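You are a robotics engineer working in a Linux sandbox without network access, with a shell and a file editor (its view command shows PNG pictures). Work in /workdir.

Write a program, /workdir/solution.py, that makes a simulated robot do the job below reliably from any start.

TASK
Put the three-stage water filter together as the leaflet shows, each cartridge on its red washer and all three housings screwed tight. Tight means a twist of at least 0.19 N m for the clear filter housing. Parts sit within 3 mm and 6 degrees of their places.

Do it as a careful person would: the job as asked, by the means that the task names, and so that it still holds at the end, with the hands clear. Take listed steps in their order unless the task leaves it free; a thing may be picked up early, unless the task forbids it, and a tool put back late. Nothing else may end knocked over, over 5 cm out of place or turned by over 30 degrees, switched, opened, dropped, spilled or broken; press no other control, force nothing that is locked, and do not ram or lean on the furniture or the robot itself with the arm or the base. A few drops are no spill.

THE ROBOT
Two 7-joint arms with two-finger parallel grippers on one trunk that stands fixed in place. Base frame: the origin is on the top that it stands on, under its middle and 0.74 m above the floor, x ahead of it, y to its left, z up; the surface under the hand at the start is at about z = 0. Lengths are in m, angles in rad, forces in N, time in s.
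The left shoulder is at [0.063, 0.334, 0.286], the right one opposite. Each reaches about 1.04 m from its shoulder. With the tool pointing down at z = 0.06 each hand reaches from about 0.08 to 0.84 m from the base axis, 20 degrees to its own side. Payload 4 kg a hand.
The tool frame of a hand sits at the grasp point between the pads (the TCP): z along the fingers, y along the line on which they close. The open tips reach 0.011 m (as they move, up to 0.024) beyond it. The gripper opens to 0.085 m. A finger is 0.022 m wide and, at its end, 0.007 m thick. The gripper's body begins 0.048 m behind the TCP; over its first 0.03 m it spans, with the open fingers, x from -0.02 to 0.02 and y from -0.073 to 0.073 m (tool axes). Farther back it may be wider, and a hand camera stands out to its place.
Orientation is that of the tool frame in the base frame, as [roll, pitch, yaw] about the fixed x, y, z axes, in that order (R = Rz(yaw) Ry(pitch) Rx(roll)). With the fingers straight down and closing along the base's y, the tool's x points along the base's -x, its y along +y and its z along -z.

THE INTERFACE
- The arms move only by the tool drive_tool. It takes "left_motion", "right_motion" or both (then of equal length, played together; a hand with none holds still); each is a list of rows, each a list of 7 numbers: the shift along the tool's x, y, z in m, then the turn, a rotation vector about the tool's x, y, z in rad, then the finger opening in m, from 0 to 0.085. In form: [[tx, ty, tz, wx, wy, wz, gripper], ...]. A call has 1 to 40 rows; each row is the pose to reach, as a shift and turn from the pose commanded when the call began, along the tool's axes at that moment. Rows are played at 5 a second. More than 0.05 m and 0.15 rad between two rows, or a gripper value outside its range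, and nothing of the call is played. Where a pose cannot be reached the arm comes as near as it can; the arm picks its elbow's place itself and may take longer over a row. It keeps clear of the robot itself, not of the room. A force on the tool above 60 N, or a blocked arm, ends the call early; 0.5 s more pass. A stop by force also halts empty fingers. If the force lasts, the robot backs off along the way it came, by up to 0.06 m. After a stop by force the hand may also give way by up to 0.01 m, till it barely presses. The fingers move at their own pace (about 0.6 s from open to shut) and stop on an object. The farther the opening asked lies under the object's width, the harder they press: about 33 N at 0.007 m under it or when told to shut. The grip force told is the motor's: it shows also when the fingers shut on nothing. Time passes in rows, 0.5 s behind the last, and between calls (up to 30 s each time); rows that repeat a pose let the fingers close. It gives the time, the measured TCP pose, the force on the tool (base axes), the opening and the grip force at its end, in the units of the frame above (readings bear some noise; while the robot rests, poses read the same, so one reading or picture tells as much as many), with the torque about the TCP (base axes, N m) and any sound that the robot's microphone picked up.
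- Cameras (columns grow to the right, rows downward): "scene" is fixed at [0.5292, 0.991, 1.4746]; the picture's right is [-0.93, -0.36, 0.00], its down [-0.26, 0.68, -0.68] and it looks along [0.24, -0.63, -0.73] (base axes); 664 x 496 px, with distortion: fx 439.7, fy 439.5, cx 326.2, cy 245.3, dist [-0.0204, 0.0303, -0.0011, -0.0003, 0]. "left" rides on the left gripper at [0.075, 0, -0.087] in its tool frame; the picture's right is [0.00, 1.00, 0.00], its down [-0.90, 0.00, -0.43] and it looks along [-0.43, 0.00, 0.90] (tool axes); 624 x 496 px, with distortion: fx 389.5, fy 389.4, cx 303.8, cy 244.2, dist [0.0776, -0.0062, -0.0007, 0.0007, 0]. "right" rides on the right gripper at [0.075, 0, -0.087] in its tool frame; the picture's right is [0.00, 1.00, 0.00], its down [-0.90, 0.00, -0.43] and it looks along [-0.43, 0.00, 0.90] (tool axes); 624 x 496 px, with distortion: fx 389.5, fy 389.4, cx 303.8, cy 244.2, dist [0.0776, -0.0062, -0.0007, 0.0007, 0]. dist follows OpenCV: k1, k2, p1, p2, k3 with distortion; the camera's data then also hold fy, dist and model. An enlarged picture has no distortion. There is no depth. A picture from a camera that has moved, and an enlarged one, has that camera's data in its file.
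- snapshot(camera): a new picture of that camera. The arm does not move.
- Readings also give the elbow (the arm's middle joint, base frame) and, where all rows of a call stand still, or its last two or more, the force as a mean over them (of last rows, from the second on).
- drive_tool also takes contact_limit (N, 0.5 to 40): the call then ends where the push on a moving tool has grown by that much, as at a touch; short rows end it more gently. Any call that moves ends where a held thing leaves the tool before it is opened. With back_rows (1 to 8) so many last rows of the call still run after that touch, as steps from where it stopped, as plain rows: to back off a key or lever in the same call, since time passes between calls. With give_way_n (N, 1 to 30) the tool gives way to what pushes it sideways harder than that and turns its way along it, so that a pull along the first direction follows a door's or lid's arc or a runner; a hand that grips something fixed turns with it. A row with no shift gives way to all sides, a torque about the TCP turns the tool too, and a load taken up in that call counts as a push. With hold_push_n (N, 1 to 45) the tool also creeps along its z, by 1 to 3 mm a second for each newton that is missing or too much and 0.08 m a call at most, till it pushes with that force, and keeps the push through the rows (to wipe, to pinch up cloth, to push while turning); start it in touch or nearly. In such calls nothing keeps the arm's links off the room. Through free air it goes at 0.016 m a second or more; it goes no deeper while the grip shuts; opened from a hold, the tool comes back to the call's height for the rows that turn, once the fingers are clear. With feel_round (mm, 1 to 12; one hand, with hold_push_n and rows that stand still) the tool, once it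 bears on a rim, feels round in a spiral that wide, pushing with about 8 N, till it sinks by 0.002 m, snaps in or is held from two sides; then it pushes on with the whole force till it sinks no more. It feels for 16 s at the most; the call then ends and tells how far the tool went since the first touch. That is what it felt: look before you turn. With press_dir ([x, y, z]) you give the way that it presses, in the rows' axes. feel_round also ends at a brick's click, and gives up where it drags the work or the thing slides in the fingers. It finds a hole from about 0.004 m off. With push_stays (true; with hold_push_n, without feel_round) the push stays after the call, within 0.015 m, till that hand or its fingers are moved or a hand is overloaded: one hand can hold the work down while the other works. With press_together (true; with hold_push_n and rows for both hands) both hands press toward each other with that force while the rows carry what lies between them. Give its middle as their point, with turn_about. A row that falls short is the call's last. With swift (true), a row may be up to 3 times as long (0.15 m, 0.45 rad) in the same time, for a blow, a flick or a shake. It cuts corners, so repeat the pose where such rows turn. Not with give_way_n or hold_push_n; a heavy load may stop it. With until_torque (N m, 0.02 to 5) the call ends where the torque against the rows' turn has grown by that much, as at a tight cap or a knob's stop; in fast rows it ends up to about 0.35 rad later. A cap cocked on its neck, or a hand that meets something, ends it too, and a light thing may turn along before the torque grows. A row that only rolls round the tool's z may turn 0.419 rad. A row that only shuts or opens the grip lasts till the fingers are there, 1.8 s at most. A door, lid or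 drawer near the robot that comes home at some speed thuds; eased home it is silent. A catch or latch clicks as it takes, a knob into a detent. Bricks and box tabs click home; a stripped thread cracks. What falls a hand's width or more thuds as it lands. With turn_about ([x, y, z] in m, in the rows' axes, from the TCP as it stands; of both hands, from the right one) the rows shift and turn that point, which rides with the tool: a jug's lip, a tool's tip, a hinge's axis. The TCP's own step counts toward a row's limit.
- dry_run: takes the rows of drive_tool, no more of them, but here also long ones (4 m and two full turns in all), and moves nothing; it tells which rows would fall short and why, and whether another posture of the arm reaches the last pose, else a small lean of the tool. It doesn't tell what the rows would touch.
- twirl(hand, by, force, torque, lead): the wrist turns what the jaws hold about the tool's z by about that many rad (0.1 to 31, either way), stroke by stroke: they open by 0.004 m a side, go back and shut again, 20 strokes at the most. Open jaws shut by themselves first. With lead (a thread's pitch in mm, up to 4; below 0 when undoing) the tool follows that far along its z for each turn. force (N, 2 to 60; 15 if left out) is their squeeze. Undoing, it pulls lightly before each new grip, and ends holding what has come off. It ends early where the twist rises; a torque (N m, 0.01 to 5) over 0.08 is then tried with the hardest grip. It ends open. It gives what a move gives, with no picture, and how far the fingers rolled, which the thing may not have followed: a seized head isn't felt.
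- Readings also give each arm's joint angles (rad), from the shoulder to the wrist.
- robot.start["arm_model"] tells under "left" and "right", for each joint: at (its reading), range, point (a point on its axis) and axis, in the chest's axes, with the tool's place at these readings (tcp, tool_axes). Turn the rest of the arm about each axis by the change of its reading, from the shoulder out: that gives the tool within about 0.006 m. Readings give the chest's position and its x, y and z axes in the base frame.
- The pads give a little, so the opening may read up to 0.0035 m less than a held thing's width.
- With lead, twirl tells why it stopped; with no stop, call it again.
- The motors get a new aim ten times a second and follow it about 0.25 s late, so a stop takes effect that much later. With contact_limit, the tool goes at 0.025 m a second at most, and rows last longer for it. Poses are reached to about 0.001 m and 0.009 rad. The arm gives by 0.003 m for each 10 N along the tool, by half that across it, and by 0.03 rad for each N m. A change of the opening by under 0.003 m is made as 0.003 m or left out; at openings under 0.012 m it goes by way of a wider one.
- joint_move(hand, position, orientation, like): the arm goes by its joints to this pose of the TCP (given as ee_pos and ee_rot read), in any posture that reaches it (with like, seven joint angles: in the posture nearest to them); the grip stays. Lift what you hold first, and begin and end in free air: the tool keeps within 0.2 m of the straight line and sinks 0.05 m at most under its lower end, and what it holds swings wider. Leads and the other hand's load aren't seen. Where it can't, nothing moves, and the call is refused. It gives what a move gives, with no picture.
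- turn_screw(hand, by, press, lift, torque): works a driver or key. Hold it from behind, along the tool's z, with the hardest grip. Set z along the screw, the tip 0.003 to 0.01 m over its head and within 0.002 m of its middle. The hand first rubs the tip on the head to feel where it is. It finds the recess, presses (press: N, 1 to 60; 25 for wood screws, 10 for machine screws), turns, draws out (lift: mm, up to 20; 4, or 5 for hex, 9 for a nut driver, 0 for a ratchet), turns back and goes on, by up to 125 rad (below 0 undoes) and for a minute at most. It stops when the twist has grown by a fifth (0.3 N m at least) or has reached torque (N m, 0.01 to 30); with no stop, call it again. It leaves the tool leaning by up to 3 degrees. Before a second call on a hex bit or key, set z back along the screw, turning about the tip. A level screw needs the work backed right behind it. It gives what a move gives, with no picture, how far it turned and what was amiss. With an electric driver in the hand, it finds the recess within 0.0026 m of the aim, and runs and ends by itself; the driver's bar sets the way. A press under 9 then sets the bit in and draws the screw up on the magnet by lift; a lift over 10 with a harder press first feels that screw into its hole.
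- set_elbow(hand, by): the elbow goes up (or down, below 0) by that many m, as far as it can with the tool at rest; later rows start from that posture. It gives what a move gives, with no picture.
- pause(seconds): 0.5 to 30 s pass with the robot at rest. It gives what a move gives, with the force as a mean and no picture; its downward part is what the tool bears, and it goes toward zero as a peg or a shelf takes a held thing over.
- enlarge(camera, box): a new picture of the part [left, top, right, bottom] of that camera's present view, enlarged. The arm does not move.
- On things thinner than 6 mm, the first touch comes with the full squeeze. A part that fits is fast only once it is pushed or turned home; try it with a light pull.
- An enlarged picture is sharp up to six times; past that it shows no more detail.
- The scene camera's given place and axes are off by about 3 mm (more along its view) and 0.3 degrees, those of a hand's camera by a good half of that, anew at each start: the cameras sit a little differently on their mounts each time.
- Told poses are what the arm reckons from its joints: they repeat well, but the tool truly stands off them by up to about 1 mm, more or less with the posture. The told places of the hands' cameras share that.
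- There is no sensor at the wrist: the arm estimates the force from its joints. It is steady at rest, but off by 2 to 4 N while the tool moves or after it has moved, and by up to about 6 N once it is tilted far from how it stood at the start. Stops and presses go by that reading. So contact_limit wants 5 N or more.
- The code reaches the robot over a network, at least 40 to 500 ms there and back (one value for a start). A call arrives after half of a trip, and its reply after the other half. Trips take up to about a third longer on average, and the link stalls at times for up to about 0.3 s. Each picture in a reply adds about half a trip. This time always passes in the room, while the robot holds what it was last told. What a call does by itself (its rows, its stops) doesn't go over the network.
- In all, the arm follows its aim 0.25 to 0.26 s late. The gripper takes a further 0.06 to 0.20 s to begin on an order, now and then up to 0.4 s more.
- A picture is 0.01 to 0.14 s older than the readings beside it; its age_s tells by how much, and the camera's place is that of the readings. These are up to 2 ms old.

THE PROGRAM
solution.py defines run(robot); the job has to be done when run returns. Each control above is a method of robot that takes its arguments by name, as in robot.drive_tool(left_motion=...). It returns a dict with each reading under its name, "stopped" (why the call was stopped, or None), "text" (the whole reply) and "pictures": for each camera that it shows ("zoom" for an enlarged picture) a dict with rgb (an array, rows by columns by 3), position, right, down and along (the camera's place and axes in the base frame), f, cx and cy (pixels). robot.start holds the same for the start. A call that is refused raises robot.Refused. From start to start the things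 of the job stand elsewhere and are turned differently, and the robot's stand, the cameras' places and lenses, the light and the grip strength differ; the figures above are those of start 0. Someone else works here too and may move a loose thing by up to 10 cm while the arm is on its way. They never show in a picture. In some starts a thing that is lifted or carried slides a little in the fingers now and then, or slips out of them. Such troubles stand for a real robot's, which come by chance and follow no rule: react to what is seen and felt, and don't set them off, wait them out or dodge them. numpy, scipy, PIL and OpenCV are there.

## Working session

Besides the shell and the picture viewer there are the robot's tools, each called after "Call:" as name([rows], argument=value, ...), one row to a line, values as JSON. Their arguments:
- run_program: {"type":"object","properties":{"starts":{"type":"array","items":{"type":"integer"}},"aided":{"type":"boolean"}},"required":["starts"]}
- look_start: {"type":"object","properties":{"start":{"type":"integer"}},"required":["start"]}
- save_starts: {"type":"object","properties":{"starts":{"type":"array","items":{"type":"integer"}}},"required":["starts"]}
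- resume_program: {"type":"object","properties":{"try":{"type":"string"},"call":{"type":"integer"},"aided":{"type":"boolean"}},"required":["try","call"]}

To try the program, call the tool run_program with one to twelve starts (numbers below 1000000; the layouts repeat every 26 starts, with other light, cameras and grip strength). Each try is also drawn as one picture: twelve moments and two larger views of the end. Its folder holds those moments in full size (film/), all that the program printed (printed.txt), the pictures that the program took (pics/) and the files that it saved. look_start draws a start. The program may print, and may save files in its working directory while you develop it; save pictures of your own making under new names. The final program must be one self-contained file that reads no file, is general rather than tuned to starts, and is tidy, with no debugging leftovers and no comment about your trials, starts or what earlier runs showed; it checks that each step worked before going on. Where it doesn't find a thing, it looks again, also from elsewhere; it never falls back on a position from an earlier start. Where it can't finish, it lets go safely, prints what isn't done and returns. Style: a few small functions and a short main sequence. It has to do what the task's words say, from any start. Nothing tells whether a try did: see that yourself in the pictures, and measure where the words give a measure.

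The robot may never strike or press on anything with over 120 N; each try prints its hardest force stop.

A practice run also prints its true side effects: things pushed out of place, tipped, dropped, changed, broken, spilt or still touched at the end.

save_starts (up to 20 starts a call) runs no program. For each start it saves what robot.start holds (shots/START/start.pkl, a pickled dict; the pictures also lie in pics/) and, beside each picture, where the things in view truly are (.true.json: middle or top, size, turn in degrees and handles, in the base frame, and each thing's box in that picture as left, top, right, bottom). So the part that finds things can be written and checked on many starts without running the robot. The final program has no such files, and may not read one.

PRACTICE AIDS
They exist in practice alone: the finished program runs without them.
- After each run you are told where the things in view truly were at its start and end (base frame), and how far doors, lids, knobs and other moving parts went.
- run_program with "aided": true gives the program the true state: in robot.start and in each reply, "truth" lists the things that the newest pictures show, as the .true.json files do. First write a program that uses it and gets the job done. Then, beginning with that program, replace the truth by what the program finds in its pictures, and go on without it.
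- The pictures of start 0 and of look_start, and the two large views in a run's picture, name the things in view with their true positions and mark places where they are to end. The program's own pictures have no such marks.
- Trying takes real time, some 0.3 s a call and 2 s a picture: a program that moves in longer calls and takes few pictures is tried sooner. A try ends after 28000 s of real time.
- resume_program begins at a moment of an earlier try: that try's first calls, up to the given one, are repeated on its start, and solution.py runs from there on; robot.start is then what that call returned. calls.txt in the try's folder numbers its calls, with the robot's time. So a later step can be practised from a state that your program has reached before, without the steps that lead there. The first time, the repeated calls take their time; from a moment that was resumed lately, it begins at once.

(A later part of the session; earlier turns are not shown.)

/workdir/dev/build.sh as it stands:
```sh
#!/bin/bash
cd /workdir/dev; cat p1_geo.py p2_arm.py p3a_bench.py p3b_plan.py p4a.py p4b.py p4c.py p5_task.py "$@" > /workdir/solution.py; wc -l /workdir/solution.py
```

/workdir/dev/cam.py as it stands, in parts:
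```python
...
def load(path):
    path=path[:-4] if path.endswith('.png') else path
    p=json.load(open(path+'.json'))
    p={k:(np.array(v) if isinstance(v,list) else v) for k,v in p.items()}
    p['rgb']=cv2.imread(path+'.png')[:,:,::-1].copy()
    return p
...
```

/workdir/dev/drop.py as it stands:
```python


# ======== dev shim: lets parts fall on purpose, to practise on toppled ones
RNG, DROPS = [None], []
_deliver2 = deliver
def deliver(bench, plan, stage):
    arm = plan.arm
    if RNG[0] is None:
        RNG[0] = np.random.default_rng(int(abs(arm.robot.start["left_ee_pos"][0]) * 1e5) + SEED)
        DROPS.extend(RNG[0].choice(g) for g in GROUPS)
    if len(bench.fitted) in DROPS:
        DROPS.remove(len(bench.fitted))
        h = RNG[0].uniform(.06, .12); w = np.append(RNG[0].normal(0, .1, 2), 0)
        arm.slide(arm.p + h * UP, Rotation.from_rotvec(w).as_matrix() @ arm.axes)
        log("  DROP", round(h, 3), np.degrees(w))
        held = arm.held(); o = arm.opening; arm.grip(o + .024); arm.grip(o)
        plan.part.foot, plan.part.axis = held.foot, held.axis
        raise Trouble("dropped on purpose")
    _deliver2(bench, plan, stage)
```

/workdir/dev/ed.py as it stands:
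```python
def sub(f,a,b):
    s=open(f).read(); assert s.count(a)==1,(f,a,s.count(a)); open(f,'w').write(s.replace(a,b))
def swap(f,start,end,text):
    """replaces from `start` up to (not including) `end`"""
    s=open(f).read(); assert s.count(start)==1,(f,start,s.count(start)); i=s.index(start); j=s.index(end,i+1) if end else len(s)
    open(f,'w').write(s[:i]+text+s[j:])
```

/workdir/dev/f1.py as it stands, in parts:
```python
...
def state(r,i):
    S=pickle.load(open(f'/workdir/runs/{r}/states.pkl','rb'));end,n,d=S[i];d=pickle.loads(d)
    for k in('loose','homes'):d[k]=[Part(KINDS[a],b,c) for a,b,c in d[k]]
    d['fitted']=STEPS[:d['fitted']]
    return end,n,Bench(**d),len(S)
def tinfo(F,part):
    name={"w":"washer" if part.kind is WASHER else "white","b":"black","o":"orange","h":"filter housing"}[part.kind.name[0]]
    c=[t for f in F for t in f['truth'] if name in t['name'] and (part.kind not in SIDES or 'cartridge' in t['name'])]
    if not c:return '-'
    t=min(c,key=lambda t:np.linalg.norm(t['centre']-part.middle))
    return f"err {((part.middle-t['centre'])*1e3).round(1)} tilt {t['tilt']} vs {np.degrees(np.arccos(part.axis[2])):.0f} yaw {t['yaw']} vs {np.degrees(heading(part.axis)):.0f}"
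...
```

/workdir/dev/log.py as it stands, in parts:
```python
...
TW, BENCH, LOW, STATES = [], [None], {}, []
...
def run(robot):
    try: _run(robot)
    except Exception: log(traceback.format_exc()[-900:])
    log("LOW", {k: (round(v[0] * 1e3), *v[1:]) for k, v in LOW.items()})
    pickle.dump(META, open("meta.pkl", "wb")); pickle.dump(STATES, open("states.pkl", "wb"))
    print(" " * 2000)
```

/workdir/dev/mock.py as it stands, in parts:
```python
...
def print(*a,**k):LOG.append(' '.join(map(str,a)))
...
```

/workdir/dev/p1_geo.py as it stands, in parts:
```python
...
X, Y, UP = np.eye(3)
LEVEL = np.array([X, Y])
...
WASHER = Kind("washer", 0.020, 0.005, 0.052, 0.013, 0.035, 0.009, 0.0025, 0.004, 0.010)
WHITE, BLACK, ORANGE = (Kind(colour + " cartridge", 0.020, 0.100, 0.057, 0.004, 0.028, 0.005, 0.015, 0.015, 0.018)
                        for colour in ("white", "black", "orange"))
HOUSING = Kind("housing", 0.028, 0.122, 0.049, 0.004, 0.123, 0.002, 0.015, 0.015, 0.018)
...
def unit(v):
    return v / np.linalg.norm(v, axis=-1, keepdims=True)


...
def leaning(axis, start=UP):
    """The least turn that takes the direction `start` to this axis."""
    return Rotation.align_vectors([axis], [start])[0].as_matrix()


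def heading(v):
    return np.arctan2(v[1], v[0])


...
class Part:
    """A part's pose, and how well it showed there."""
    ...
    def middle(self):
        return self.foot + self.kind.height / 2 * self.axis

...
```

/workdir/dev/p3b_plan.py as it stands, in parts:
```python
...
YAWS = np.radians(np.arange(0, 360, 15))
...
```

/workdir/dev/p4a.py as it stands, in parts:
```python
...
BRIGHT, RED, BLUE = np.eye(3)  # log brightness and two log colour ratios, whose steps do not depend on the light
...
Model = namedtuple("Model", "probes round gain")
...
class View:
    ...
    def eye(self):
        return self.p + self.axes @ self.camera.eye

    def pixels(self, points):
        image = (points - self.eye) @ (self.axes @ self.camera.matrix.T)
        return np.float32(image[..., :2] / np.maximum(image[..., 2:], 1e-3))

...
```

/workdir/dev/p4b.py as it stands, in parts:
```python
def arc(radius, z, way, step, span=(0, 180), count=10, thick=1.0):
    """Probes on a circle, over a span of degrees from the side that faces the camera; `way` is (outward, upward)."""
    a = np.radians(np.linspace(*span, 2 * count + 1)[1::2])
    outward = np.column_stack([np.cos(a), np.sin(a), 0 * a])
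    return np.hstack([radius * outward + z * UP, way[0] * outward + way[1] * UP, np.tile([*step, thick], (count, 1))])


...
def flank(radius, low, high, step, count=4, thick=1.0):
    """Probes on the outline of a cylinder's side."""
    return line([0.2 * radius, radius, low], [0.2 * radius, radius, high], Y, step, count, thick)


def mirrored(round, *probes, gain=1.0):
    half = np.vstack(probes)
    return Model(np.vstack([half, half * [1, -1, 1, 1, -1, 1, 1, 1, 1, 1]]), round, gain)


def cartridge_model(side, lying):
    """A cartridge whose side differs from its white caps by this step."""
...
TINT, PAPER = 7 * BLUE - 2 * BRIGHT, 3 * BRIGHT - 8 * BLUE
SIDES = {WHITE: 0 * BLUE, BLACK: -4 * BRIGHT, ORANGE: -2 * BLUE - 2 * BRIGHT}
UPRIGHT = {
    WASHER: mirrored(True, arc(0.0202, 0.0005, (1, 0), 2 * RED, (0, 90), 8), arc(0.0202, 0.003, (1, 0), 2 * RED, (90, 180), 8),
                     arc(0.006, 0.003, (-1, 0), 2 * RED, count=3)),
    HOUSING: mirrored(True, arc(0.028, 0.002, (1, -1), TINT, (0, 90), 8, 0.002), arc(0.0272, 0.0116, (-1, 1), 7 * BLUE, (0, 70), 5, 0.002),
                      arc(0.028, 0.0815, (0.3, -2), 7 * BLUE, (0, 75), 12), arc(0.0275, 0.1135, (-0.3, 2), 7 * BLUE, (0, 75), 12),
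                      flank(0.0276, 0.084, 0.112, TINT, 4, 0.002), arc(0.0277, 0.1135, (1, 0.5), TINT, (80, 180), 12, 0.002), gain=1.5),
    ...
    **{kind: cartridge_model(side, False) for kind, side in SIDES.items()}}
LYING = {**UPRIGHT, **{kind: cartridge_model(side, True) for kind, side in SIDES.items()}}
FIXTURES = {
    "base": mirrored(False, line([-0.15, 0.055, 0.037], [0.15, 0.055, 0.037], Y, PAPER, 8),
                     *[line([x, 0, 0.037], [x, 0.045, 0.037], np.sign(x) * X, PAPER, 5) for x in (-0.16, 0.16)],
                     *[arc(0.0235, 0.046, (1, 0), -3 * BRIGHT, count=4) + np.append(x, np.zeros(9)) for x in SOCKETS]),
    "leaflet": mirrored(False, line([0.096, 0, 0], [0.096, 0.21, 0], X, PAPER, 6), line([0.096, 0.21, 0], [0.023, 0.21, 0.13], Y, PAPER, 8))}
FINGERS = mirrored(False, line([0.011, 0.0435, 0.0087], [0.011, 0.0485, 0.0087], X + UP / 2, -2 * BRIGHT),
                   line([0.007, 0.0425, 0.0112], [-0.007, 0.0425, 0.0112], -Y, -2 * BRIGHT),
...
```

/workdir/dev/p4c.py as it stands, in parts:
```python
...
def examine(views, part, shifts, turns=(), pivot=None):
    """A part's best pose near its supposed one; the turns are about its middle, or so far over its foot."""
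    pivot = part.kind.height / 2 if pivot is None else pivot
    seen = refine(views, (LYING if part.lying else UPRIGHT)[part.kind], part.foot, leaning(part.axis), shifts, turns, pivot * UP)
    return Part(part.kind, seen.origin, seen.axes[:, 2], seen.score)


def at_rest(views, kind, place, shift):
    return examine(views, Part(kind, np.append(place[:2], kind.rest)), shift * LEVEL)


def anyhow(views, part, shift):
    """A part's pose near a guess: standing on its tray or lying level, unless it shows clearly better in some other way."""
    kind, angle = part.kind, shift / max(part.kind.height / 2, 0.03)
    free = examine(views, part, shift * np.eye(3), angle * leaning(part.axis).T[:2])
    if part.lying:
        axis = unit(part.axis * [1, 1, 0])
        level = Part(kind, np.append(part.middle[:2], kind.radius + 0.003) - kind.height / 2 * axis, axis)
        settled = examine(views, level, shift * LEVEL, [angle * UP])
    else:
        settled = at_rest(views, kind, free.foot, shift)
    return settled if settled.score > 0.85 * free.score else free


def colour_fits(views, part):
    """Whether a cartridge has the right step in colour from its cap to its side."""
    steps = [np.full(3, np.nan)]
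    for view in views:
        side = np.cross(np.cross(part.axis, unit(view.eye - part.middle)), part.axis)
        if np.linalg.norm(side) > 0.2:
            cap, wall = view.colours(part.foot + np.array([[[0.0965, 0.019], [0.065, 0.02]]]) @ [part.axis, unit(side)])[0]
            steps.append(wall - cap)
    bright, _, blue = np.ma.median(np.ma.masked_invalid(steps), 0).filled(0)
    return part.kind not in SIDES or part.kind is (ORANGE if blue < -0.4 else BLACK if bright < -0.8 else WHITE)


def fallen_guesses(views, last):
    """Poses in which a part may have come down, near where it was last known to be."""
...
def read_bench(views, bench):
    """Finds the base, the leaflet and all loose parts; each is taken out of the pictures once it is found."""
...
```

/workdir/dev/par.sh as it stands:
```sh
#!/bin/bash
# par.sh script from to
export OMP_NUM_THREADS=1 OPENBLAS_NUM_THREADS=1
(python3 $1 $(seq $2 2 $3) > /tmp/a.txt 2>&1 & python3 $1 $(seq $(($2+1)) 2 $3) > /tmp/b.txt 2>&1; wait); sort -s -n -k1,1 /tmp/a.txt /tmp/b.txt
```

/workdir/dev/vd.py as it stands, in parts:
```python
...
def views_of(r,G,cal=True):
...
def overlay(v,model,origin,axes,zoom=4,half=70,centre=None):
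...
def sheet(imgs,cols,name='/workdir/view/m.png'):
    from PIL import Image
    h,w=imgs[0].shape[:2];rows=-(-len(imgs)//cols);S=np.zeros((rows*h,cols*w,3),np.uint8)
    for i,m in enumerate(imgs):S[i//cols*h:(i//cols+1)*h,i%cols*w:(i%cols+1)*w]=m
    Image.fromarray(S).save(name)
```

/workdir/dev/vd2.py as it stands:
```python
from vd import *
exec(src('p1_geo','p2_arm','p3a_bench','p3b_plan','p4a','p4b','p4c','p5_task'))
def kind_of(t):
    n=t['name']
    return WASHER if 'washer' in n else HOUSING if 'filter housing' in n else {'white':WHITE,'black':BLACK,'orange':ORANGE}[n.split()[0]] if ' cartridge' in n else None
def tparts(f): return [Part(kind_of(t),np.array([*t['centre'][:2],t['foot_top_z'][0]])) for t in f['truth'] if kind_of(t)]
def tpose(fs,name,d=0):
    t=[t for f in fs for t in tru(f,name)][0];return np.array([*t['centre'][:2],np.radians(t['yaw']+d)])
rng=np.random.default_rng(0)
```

```bash
cd /workdir/runs && grep -v '^ *$' 026_start1/printed.txt | sed -n '/^841/,$p' | cut -c1-150 | head -30; cd ../dev; cat > f6.py <<'E'
from f1 import *
import cv2
r='026_start1';F=views_of(r,globals())
sel=[f for f in F if 841<f['t']<1080]
for i,f in enumerate(sel):print(i,round(f['t']),f['tag'],f['side'],[(t['centre'],t['tilt'],t['yaw']) for t in tru(f,'filter housing') if t['centre'][1]<-.4])
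ims=[]
for f in sel:
    T=[t for t in tru(f,'filter housing') if t['centre'][1]<-.4]
    if not T:continue
    v=f['view'];c=np.array(T[0]['centre']);d=np.linalg.norm(v.eye-c);px=v.pixels(c)
    if not(20<px[0]<604 and 20<px[1]<476):continue
    half=int(390*.085/d);img=cv2.remap(v.rgb,*v.camera.maps,cv2.INTER_LINEAR);z=160/half
    o=cv2.warpAffine(img,np.array([[z,0,160-z*px[0]],[0,z,160-z*px[1]]],float),(320,320),flags=cv2.INTER_CUBIC);cv2.putText(o,str(round(f['t'])),(5,20),0,.6,(255,255,0),2);ims.append(o)
sheet(ims[:12],4)
E
python3 f6.py | tail -12
```

```text
841   DROP 0.1 [-7.8 -0.1  0. ]
842   SOUND heard: thud
843 TROUBLE in ('check', 'housing', 0) dropped on purpose
Trying again: dropped on purpose.
918 bench 12 [ 230.6 -198.5  -93.2] 
      housing [ 253.6 -709.2   27.3] 0.94 err [-1.2  6.8  1.2] tilt 99 vs 79.7
918 == housing right lying to [ 189.5 -586.3    4. ] tilt 75 cost 0.3 0.8
953   see housing 0.89 False [ -0.9   5.7 -22. ] tilt 99 vs 103.1
953 == housing right lying to [ 189.5 -586.3    4. ] tilt 75 cost 2.5 1.4
966   see housing 0.42 False [ -0.5  -1.2 -22.3] tilt 99 vs 103.1
967   see housing 0.55 False [-0.5 11.  -6. ] tilt 99 vs 90.0
967 == housing right lying to [ 189.5 -586.3    4. ] tilt 60 cost 1.9 0.8
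977   see housing 0.45 False [ -1.1  -3.4 -23.8] tilt 99 vs 102.1
979   see housing 0.52 False [-0.9 10.2 -6. ] tilt 99 vs 90.0
984   lower short 0.3 [ 1.3  0.7 -0.4]
988 HALVED
990 HALVED
992 HALVED
994 HALVED
996    peek housing 0.31 moved [-1.4 -0.4 -3.1] err [26.4  6.9  0.5] tilt 172 vs 20.9
1005   lower short 18.5 [-0.2  3.6 -0.7]
1005    put housing 0.46 moved [-0.8 -0.2 -0.2] err [-0.9  0.1  6. ] tilt 173 vs 5.6
1022   FEEL [-2.7 -4.1 -2.1] False
1026 == housing right  to [236.7 -88.7  49. ] tilt 10 cost 0.6 0.4
1042   see housing 0.74 True [0.1 3.4 0. ] tilt 180 vs 0.0
1043   see housing 0.90 False [0.3 1.  5.9] tilt 180 vs 0.8
1043 == housing right  to [236.7 -88.7  49. ] tilt 10 cost 0.1 0.4
1047   see housing 0.74 True [0.  3.4 0. ] tilt 180 vs 0.0
1048   see housing 0.90 False [0.1 0.7 6.1] tilt 180 vs 0.7
1052   lower short -0.3 [1.3 1.6 1.1]
13 966 ('pick', 'housing') right [([0.255, -0.656, 0.037], 99, -168.0)]
14 967 ('pick', 'housing') right [([0.255, -0.656, 0.037], 99, -168.0)]
15 977 ('pick', 'housing') right [([0.255, -0.656, 0.037], 99, -168.0)]
16 979 ('pick', 'housing') right [([0.255, -0.656, 0.037], 99, -168.0)]
17 996 ('peek', 'housing', None) right [([0.184, -0.588, 0.173], 172, 167.0)]
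18 1005 ('put', 'housing') right [([0.185, -0.588, 0.068], 173, 167.0)]
19 1042 ('pick', 'housing') right [([0.187, -0.591, 0.065], 180, 168.0)]
20 1043 ('pick', 'housing') right [([0.187, -0.591, 0.065], 180, 168.0)]
21 1047 ('pick', 'housing') right [([0.187, -0.591, 0.065], 180, 168.0)]
22 1048 ('pick', 'housing') right [([0.187, -0.591, 0.065], 180, 168.0)]
23 1063 ('peek', 'housing', 0) right []
24 1067 ('put', 'housing') right []
```

View /workdir/view/m.png

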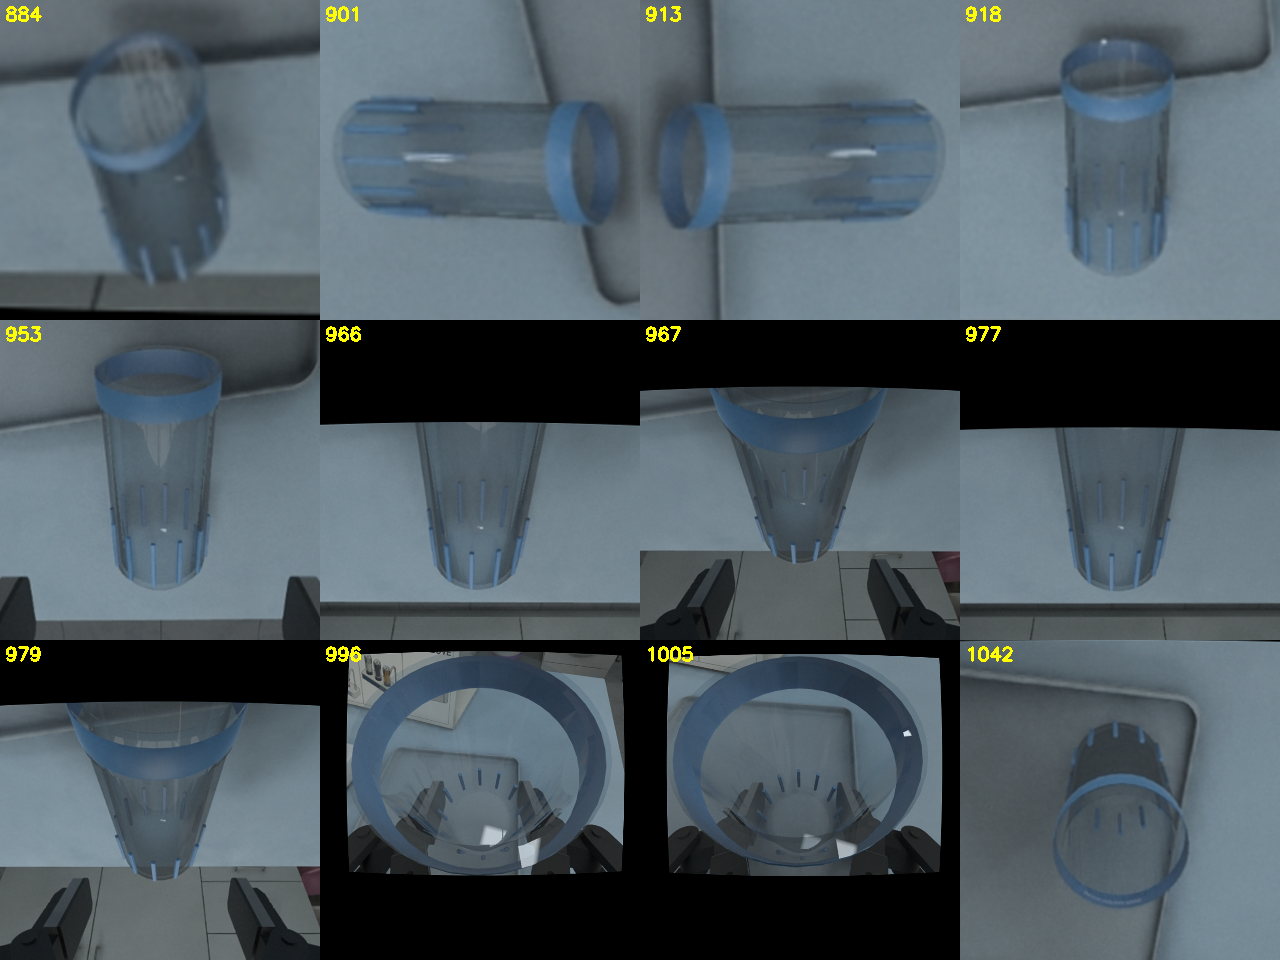

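```bash
cd /workdir/dev && cat > h1.py <<'E'
from f1 import *
import os
SETS={}
def lying_sets():
    out=[]
    for r in('019_start11','024_start23','024_start24','024_start25','026_start1'):
        F=views_of(r,globals());groups={}
        for f in F:
            for t in tru(f,'filter housing'):
                if 60<t['tilt']<120 and t['centre'][2]<.05 and f['width']>.06:groups.setdefault((tuple(np.round(t['centre'],2)),t['tilt']),[]).append((f,t))
        for k,g in groups.items():out.append((r,g[0][1],[f for f,_ in g]))
    return out
def model(**k):
    b=7*BLUE
    return mirrored(True,*[arc(0.028,z,(0,up),b,span,n,0.004) for z,up in((0.002,-1),(0.0116,1)) for span,n in(((0,90),8),((90,180),3))],
        flank(0.028,0.003,0.011,b,2,0.003),flank(0.027,0.02,0.08,-4*BRIGHT,6,0.002),flank(0.0276,0.084,0.112,TINT,4,0.002),
        arc(0.024,0.12,(0.5,1),-3*BRIGHT,count=4,thick=0.003))
if __name__=='__main__':
  ims=[];LYING[HOUSING]=model();D=[]
  for r,t,F in lying_sets():
    V=[f['view'] for f in F];c=np.array(t['centre']);res=[]
    for a in YAWS:
        ax=np.array([np.cos(a)*np.sin(np.radians(t['tilt'])),np.sin(a)*np.sin(np.radians(t['tilt'])),np.cos(np.radians(t['tilt']))])
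        res.append(examine(V,Part(HOUSING,c-.061*ax,ax),[1e-4*X],[.2*UP]))
    best=max(res,key=lambda p:p.score);flip=max((p for p in res if p.axis[:2]@best.axis[:2]<-.9),key=lambda p:p.score)
    print(r,t['centre'],t['tilt'],t['yaw'],len(V),[f['tag'][0] for f in F].count('pick'),f'{best.score:.2f} flip {flip.score:.2f}',round(np.degrees(heading(best.axis))))
    D.append((r,[f['file'] for f in F],best.foot,best.axis))
    v=min(V,key=lambda v:np.linalg.norm(v.pixels(c)-[312,248]));d=np.linalg.norm(v.eye-c);h=int(390*.08/d)
    ims.append(cv2.resize(overlay(v,LYING[HOUSING],best.foot,leaning(best.axis),4,h,c),(400,400)))
  pickle.dump(D,open('/workdir/dev/lyingh.pkl','wb'));sheet(ims[:12],4)
E
python3 h1.py
```

```text
019_start11 [0.189, -0.577, 0.039] 83 -15.0 4 0 0.77 flip 0.12 -102
024_start23 [0.173, -0.471, 0.032] 90 11.0 14 2 0.45 flip 0.16 101
024_start23 [0.218, -0.486, 0.032] 90 -43.0 3 3 0.54 flip 0.25 47
024_start24 [0.166, -0.485, 0.032] 90 -21.0 38 8 0.40 flip 0.12 -111
024_start24 [0.176, -0.471, 0.032] 90 -21.0 56 8 0.19 flip 0.02 -111
024_start24 [0.186, -0.468, 0.032] 90 -21.0 14 2 0.39 flip 0.14 -111
026_start1 [0.255, -0.656, 0.037] 99 -168.0 17 5 0.40 flip 0.08 -90
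```

View /workdir/view/m.png

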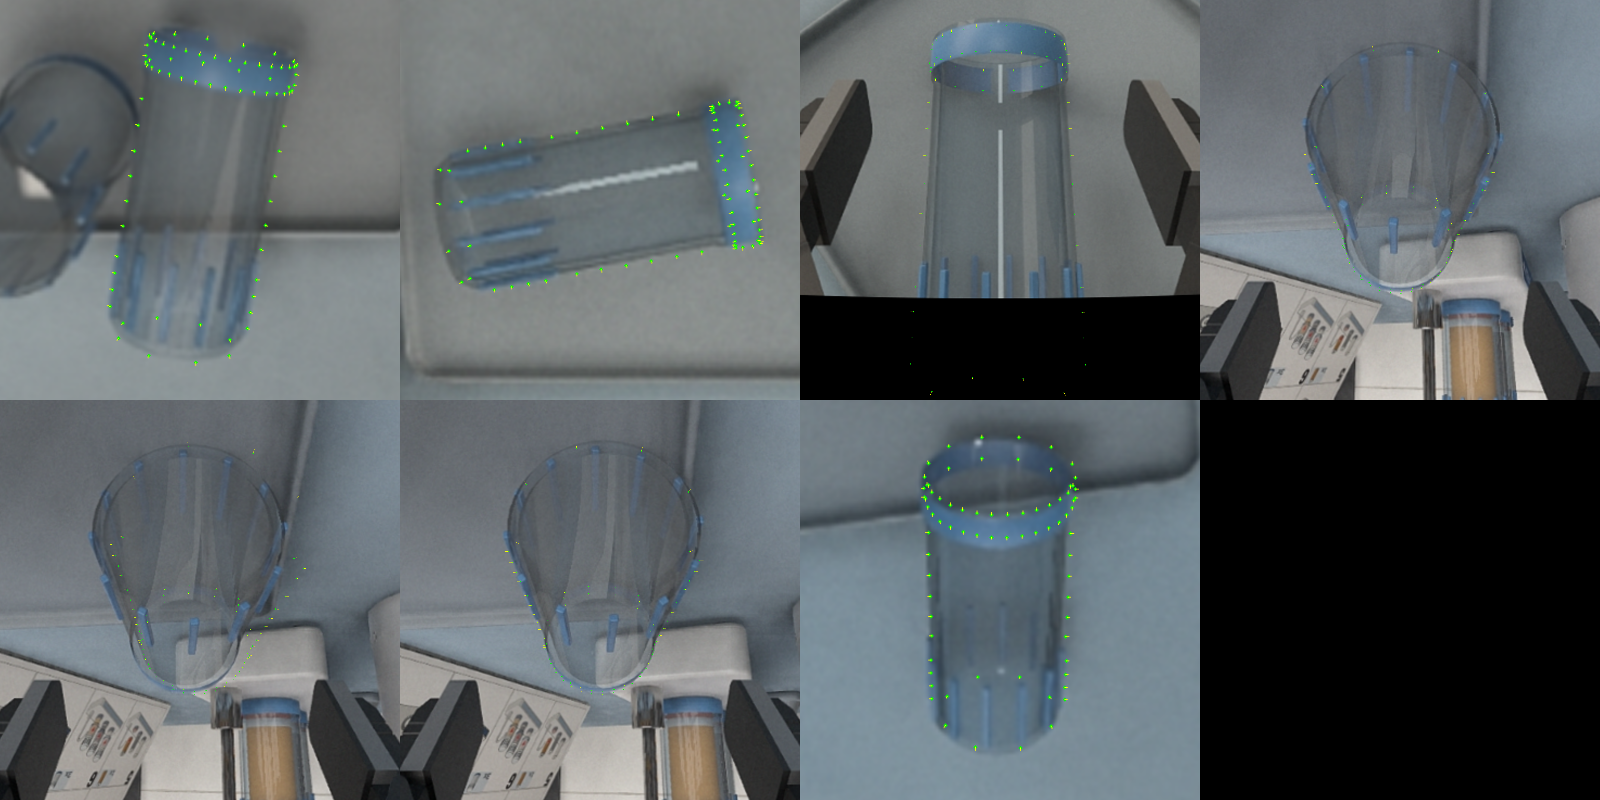

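```bash
cd /workdir/dev && cat > h2.py <<'E'
from h1 import *
D=pickle.load(open('lyingh.pkl','rb'));S=lying_sets()
U=UPRIGHT[HOUSING];B=model()
def mk(w):  # band + ribs
    b=7*BLUE
    return mirrored(True,*[arc(0.028,z,(0,up),b,span,n,0.004) for z,up in((0.002,-1),(0.0116,1)) for span,n in(((0,90),8),((90,180),3))],
        flank(0.027,0.02,0.08,-4*BRIGHT,6,0.002),flank(0.0276,0.084,0.112,TINT,4,0.002),
        arc(0.028,0.0815,(0.3,-2),b,(0,75),w),arc(0.0275,0.1135,(-0.3,2),b,(0,75),w),arc(0.0277,0.1135,(1,0.5),TINT,(80,180),w,0.002),gain=1.5)
M={'U':U,'B':Model(B.probes,True,1.3),'m4':mk(4),'m8':mk(8)}
for n in map(int,sys.argv[1:]):
    (r,t,F),(_,_,foot,axis)=S[n],D[n];T=Part(HOUSING,foot,axis);T.foot=np.array(t['centre'])-.061*axis
    sv=[f['view'] for f in F if f['tag']=='survey'][:12];cl=[f['view'] for f in F if f['tag'][0]=='pick'][:4]
    for name,m in M.items():
        LYING[HOUSING]=m;rng=np.random.default_rng(n);out=f'{n} {name:3}'
        def guess(s,flip=1):
            ax=unit((flip*axis+rng.normal(0,.06,3))*[1,1,0]);return Part(HOUSING,np.append(T.middle[:2]+rng.normal(0,s,2),.034)-.061*ax,ax)
        e=lambda p:f"{p.score:.2f}/{np.linalg.norm(p.middle-T.middle)*1e3:.0f}mm/{np.degrees(np.arccos(min(1,abs(p.axis@axis)))):.0f}d"
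        if sv:out+=' survey '+e(anyhow(sv,guess(.004),.01))+' flip '+e(anyhow(sv,guess(.004,-1),.01))
        out+=' close '+' '.join(e(anyhow([v],guess(.003),.01)) for v in cl)
        print(out,flush=True)
E
./par.sh h2.py 0 6
```

```text
0 U   survey 0.96/8mm/7d flip 0.87/11mm/7d close 
0 B   survey 0.90/8mm/7d flip 0.41/10mm/7d close 
0 m4  survey 1.00/8mm/7d flip 0.58/11mm/7d close 
0 m8  survey 0.95/8mm/7d flip 0.65/11mm/7d close 
2 U   close 0.66/1mm/0d 0.86/2mm/0d 0.86/1mm/1d
2 B   close 0.64/1mm/0d 0.84/1mm/1d 0.65/2mm/0d
2 m4  close 0.68/1mm/0d 0.87/1mm/0d 0.68/1mm/0d
2 m8  close 0.65/1mm/0d 0.79/1mm/0d 0.64/1mm/0d
4 U   survey 0.94/2mm/0d flip 0.79/6mm/0d close 0.90/2mm/0d 0.46/1mm/1d 0.85/6mm/0d 0.62/5mm/1d
4 B   survey 0.88/2mm/0d flip 0.47/6mm/0d close 0.64/1mm/0d 0.12/2mm/0d 0.65/6mm/0d 0.26/5mm/0d
4 m4  survey 1.00/2mm/0d flip 0.62/6mm/0d close 0.74/1mm/0d 0.27/2mm/1d 0.74/5mm/0d 0.41/5mm/0d
4 m8  survey 0.97/2mm/0d flip 0.66/6mm/0d close 0.75/1mm/0d 0.32/1mm/0d 0.73/5mm/0d 0.42/5mm/0d
6 U   survey 0.67/10mm/25d flip 0.94/7mm/1d close 0.65/14mm/27d 0.37/6mm/9d 0.26/15mm/24d 0.36/6mm/9d
6 B   survey 0.91/3mm/1d flip 0.50/10mm/0d close 0.93/3mm/1d 0.61/6mm/9d 0.45/9mm/9d 0.61/6mm/9d
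6 m4  survey 0.98/3mm/1d flip 0.67/8mm/1d close 0.66/11mm/9d 0.56/6mm/9d 0.34/15mm/9d 0.56/7mm/9d
6 m8  survey 0.90/3mm/1d flip 0.74/7mm/1d close 0.51/11mm/9d 0.47/6mm/9d 0.26/5mm/5d 0.48/6mm/9d./par.sh: line 4:  6878 Killed                     python3 $1 $(seq $(($2+1)) 2 $3) > /tmp/b.txt 2>&1
```

```bash
cd /workdir/dev && cat > /tmp/e.py <<'E'
import sys; sys.path.insert(0,'/workdir/dev')
from ed import *
swap('p4c.py','def anyhow','def colour_fits','''def anyhow(views, part, shift):
    """A part's pose near a guess: at rest on its tray, unless it shows clearly better in some other way."""
    angle = shift / max(part.kind.height / 2, 0.03)
    if part.lying and len(views) < 3:  # too few for its height and slope
        return examine(views, part, shift * LEVEL, [angle * UP])
    free = examine(views, part, shift * np.eye(3), angle * leaning(part.axis).T[:2])
    standing = at_rest(views, part.kind, free.foot, shift)
    return standing if standing.score > 0.85 * free.score and not free.lying else free


''')
sub('p4b.py','LYING = {**UPRIGHT, **{kind: cartridge_model(side, True) for kind, side in SIDES.items()}}','''LYING = {
    WASHER: UPRIGHT[WASHER],
    HOUSING: mirrored(True, *[arc(0.028, z, (0, up), 7 * BLUE, span, count, 0.004)
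                              for z, up in ((0.002, -1), (0.0116, 1)) for span, count in (((0, 90), 8), ((90, 180), 3))],
                      flank(0.028, 0.003, 0.011, 7 * BLUE, 2, 0.003), flank(0.027, 0.02, 0.08, -4 * BRIGHT, 6, 0.002),
                      flank(0.0276, 0.084, 0.112, TINT, 4, 0.002), arc(0.024, 0.12, (0.5, 1), -3 * BRIGHT, count=4, thick=0.003), gain=1.3),
    **{kind: cartridge_model(side, True) for kind, side in SIDES.items()}}''')
E
grep -n "^LYING" p4*.py; python3 /tmp/e.py; cat > h3.py <<'E'
from f1 import *
_any=anyhow
def anyhow(v,p,s):
    r=_any(v,p,s)
    if r.lying and r.score>.3:print('     cand',r.middle*1e3,round(np.degrees(heading(r.axis))),f'{r.score:.2f}')
    return r
for r,i in(('024_start23',2),('024_start24',2),('024_start24',3),('026_start1',3),('026_start5',2)):
    end,n,b,ns=state(r,i);F=views_of(r,globals())[end-n:end];t=time.time();print(r,i,len(b.fitted))
    try:read_bench([f['view'] for f in F],b)
    except Trouble as e:print(r,'TROUBLE',e);continue
    for p in b.loose:
        if not p.at_rest:print('   ',p.kind.name,p.foot*1e3,f'{p.score:.2f}',tinfo(F,p))
    del F
E
python3 h3.py
```

```text
p4b.py:48:LYING = {**UPRIGHT, **{kind: cartridge_model(side, True) for kind, side in SIDES.items()}}
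024_start23 2 8
    housing [ 184.54 -528.92   30.25] 1.01 err [-0.1  2.  -1.7] tilt 90 vs 90 yaw 11.0 vs 101
024_start24 2 6
    housing [ 188.04 -430.56   31.03] 0.90 err [-0.4 -2.3  0.4] tilt 90 vs 89 yaw -21.0 vs -112
024_start24 3 6
    housing [ 187.99 -429.66   31.82] 0.85 err [-0.4 -1.4 -0.8] tilt 90 vs 91 yaw -21.0 vs -112
026_start1 3 8
    housing [ 254.19 -596.02   50.26] 0.91 err [-1.1 -0.2  3.1] tilt 99 vs 100 yaw -168.0 vs -90
026_start5 2 5
    orange cartridge [176.09 611.97  36.41] 0.45 err [-9.6 11.2  1.3] tilt 103 vs 95 yaw -144.0 vs 128
```

```bash
cd /workdir/dev && cat > h4.py <<'E'
from f1 import *
r='026_start5';end,n,b,ns=state(r,2);F=views_of(r,globals())[end-n:end];V=[f['view'] for f in F]
last=[p for p in b.loose if p.kind is ORANGE][0];print(last.foot)
for g in fallen_guesses(V,last)[1:]:
    a=anyhow(V,g,.01);c=anyhow(V,a,.01);d=anyhow(V,g,.016)
    print(g.middle*1e3,*[f'\n     {p.score:.2f} {colour_fits(V,p)} {tinfo(F,p)}' for p in(a,c,d)])
ims=[]
import cv2
for f in F:
    T=tru(f,'orange')
    if T and np.abs(f['view'].pixels(np.array(T[0]['centre']))-[312,248]).max()<240:ims.append(cv2.resize(overlay(f['view'],LYING[ORANGE],a.foot*0,np.eye(3),4,70,np.array(T[0]['centre'])),(320,320)))
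sheet(ims[:8],4)
E
python3 h4.py
```

```text
[0.24 0.6  0.11]
[152.24 645.32  26.  ] 
     0.46 True err [-9.2 11.4  1.5] tilt 103 vs 94 yaw -144.0 vs 128 
     0.46 True err [-9.1 11.4  1.7] tilt 103 vs 95 yaw -144.0 vs 128 
     0.43 True err [-8.1  9.9 -1.2] tilt 103 vs 97 yaw -144.0 vs 127
[144.1  649.92  26.  ] 
     0.46 True err [-9.1 11.3  2.1] tilt 103 vs 95 yaw -144.0 vs 128 
     0.46 True err [-9.1 11.4  1.8] tilt 103 vs 95 yaw -144.0 vs 128 
     0.46 True err [-9.2 11.6  1. ] tilt 103 vs 94 yaw -144.0 vs 127
[265.22 356.52  26.  ] 
     0.28 False err [ 110.2 -283.5    4.4] tilt 103 vs 109 yaw -144.0 vs -10 
     0.28 False err [ 110.3 -283.5    4.4] tilt 103 vs 109 yaw -144.0 vs -10 
     0.28 False err [ 110.  -283.6    4.4] tilt 103 vs 109 yaw -144.0 vs -10
[135.54 649.62  26.  ] 
     0.46 True err [-9.2 11.4  1.9] tilt 103 vs 94 yaw -144.0 vs 128 
     0.46 True err [-9.1 11.4  1.9] tilt 103 vs 94 yaw -144.0 vs 128 
     0.46 True err [-9.1 11.3  1.7] tilt 103 vs 94 yaw -144.0 vs 128
[137.1  615.31  26.  ] 
     0.26 False err [-15.  -28.5   6.6] tilt 103 vs 97 yaw -144.0 vs -131 
     0.27 False err [-17.1 -25.4   9. ] tilt 103 vs 88 yaw -144.0 vs -142 
     0.27 False err [-17.7 -24.6   6.8] tilt 103 vs 87 yaw -144.0 vs -141
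```

View /workdir/view/m.png

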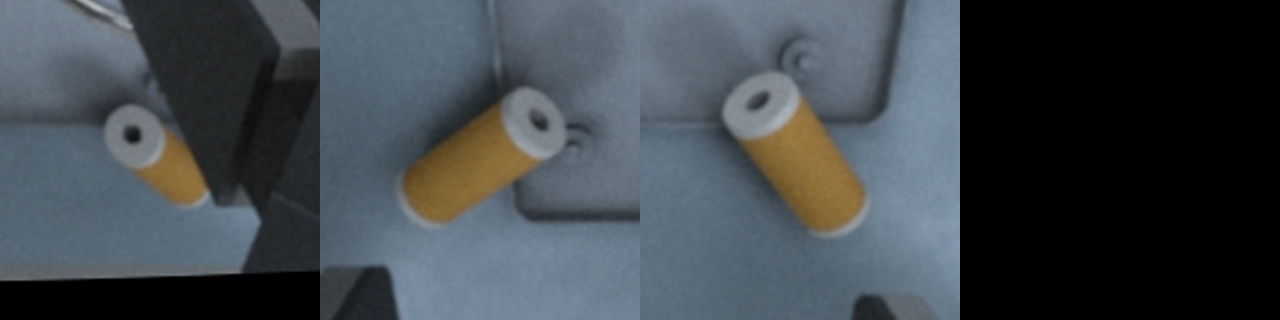

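```bash
cd /workdir/dev && cat > /tmp/e.py <<'E'
import sys; sys.path.insert(0,'/workdir/dev')
from ed import *
swap('p4c.py','def anyhow','def colour_fits','''def anyhow(views, part, shift):
    """A part's pose near a guess: at rest on its tray, or lying as high and steep as supposed, unless it shows clearly better otherwise."""
    angle = shift / max(part.kind.height / 2, 0.03)
    free = examine(views, part, shift * np.eye(3), angle * leaning(part.axis).T[:2])
    plain = examine(views, part, shift * LEVEL, [angle * UP]) if part.lying else at_rest(views, part.kind, free.foot, shift)
    return plain if plain.score > (0.97 if part.lying and len(views) > 2 else 0.85) * free.score else free


''')
sub('log.py','print(" " * 2000)','print("." + " " * 900 + ".")')
E
python3 /tmp/e.py; printf '\nSEED, GROUPS = 2, ([3, 4, 5], [6, 7], [8])\n' > seed3.py; ./build.sh log.py drop.py seed3.py; cat > lg.sh <<'E'
#!/bin/bash
# lg.sh run : the unusual lines of a dev log
grep -v '^[ .]*$' /workdir/runs/$1/printed.txt | grep -v '^      .*err \[[ -]*[0-3]\.[0-9]* *-\?[0-3]\.[0-9 ]* *-\?0\.[5 ]*\] *$' | cut -c1-150 | grep -v "lower short -\?[0-9]\.[0-9]\|True \[\|  check \|screw [a-z]\|peek .* 0\.[3-9].*err \[[ -]*[0-2]\.[0-9]* *-\?[0-2]\.[0-9 ]* *-\?[0-2]\.[0-9 ]*\]$\|== .* to .*\(49\|57\|52\)\. \]\|strokes\|Trying\|on purpose\|SOUND heard: thud\|HALVED\|screwed\| bench \|LOW {}"
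E
chmod +x lg.sh
```

```text
1206 /workdir/solution.py
```

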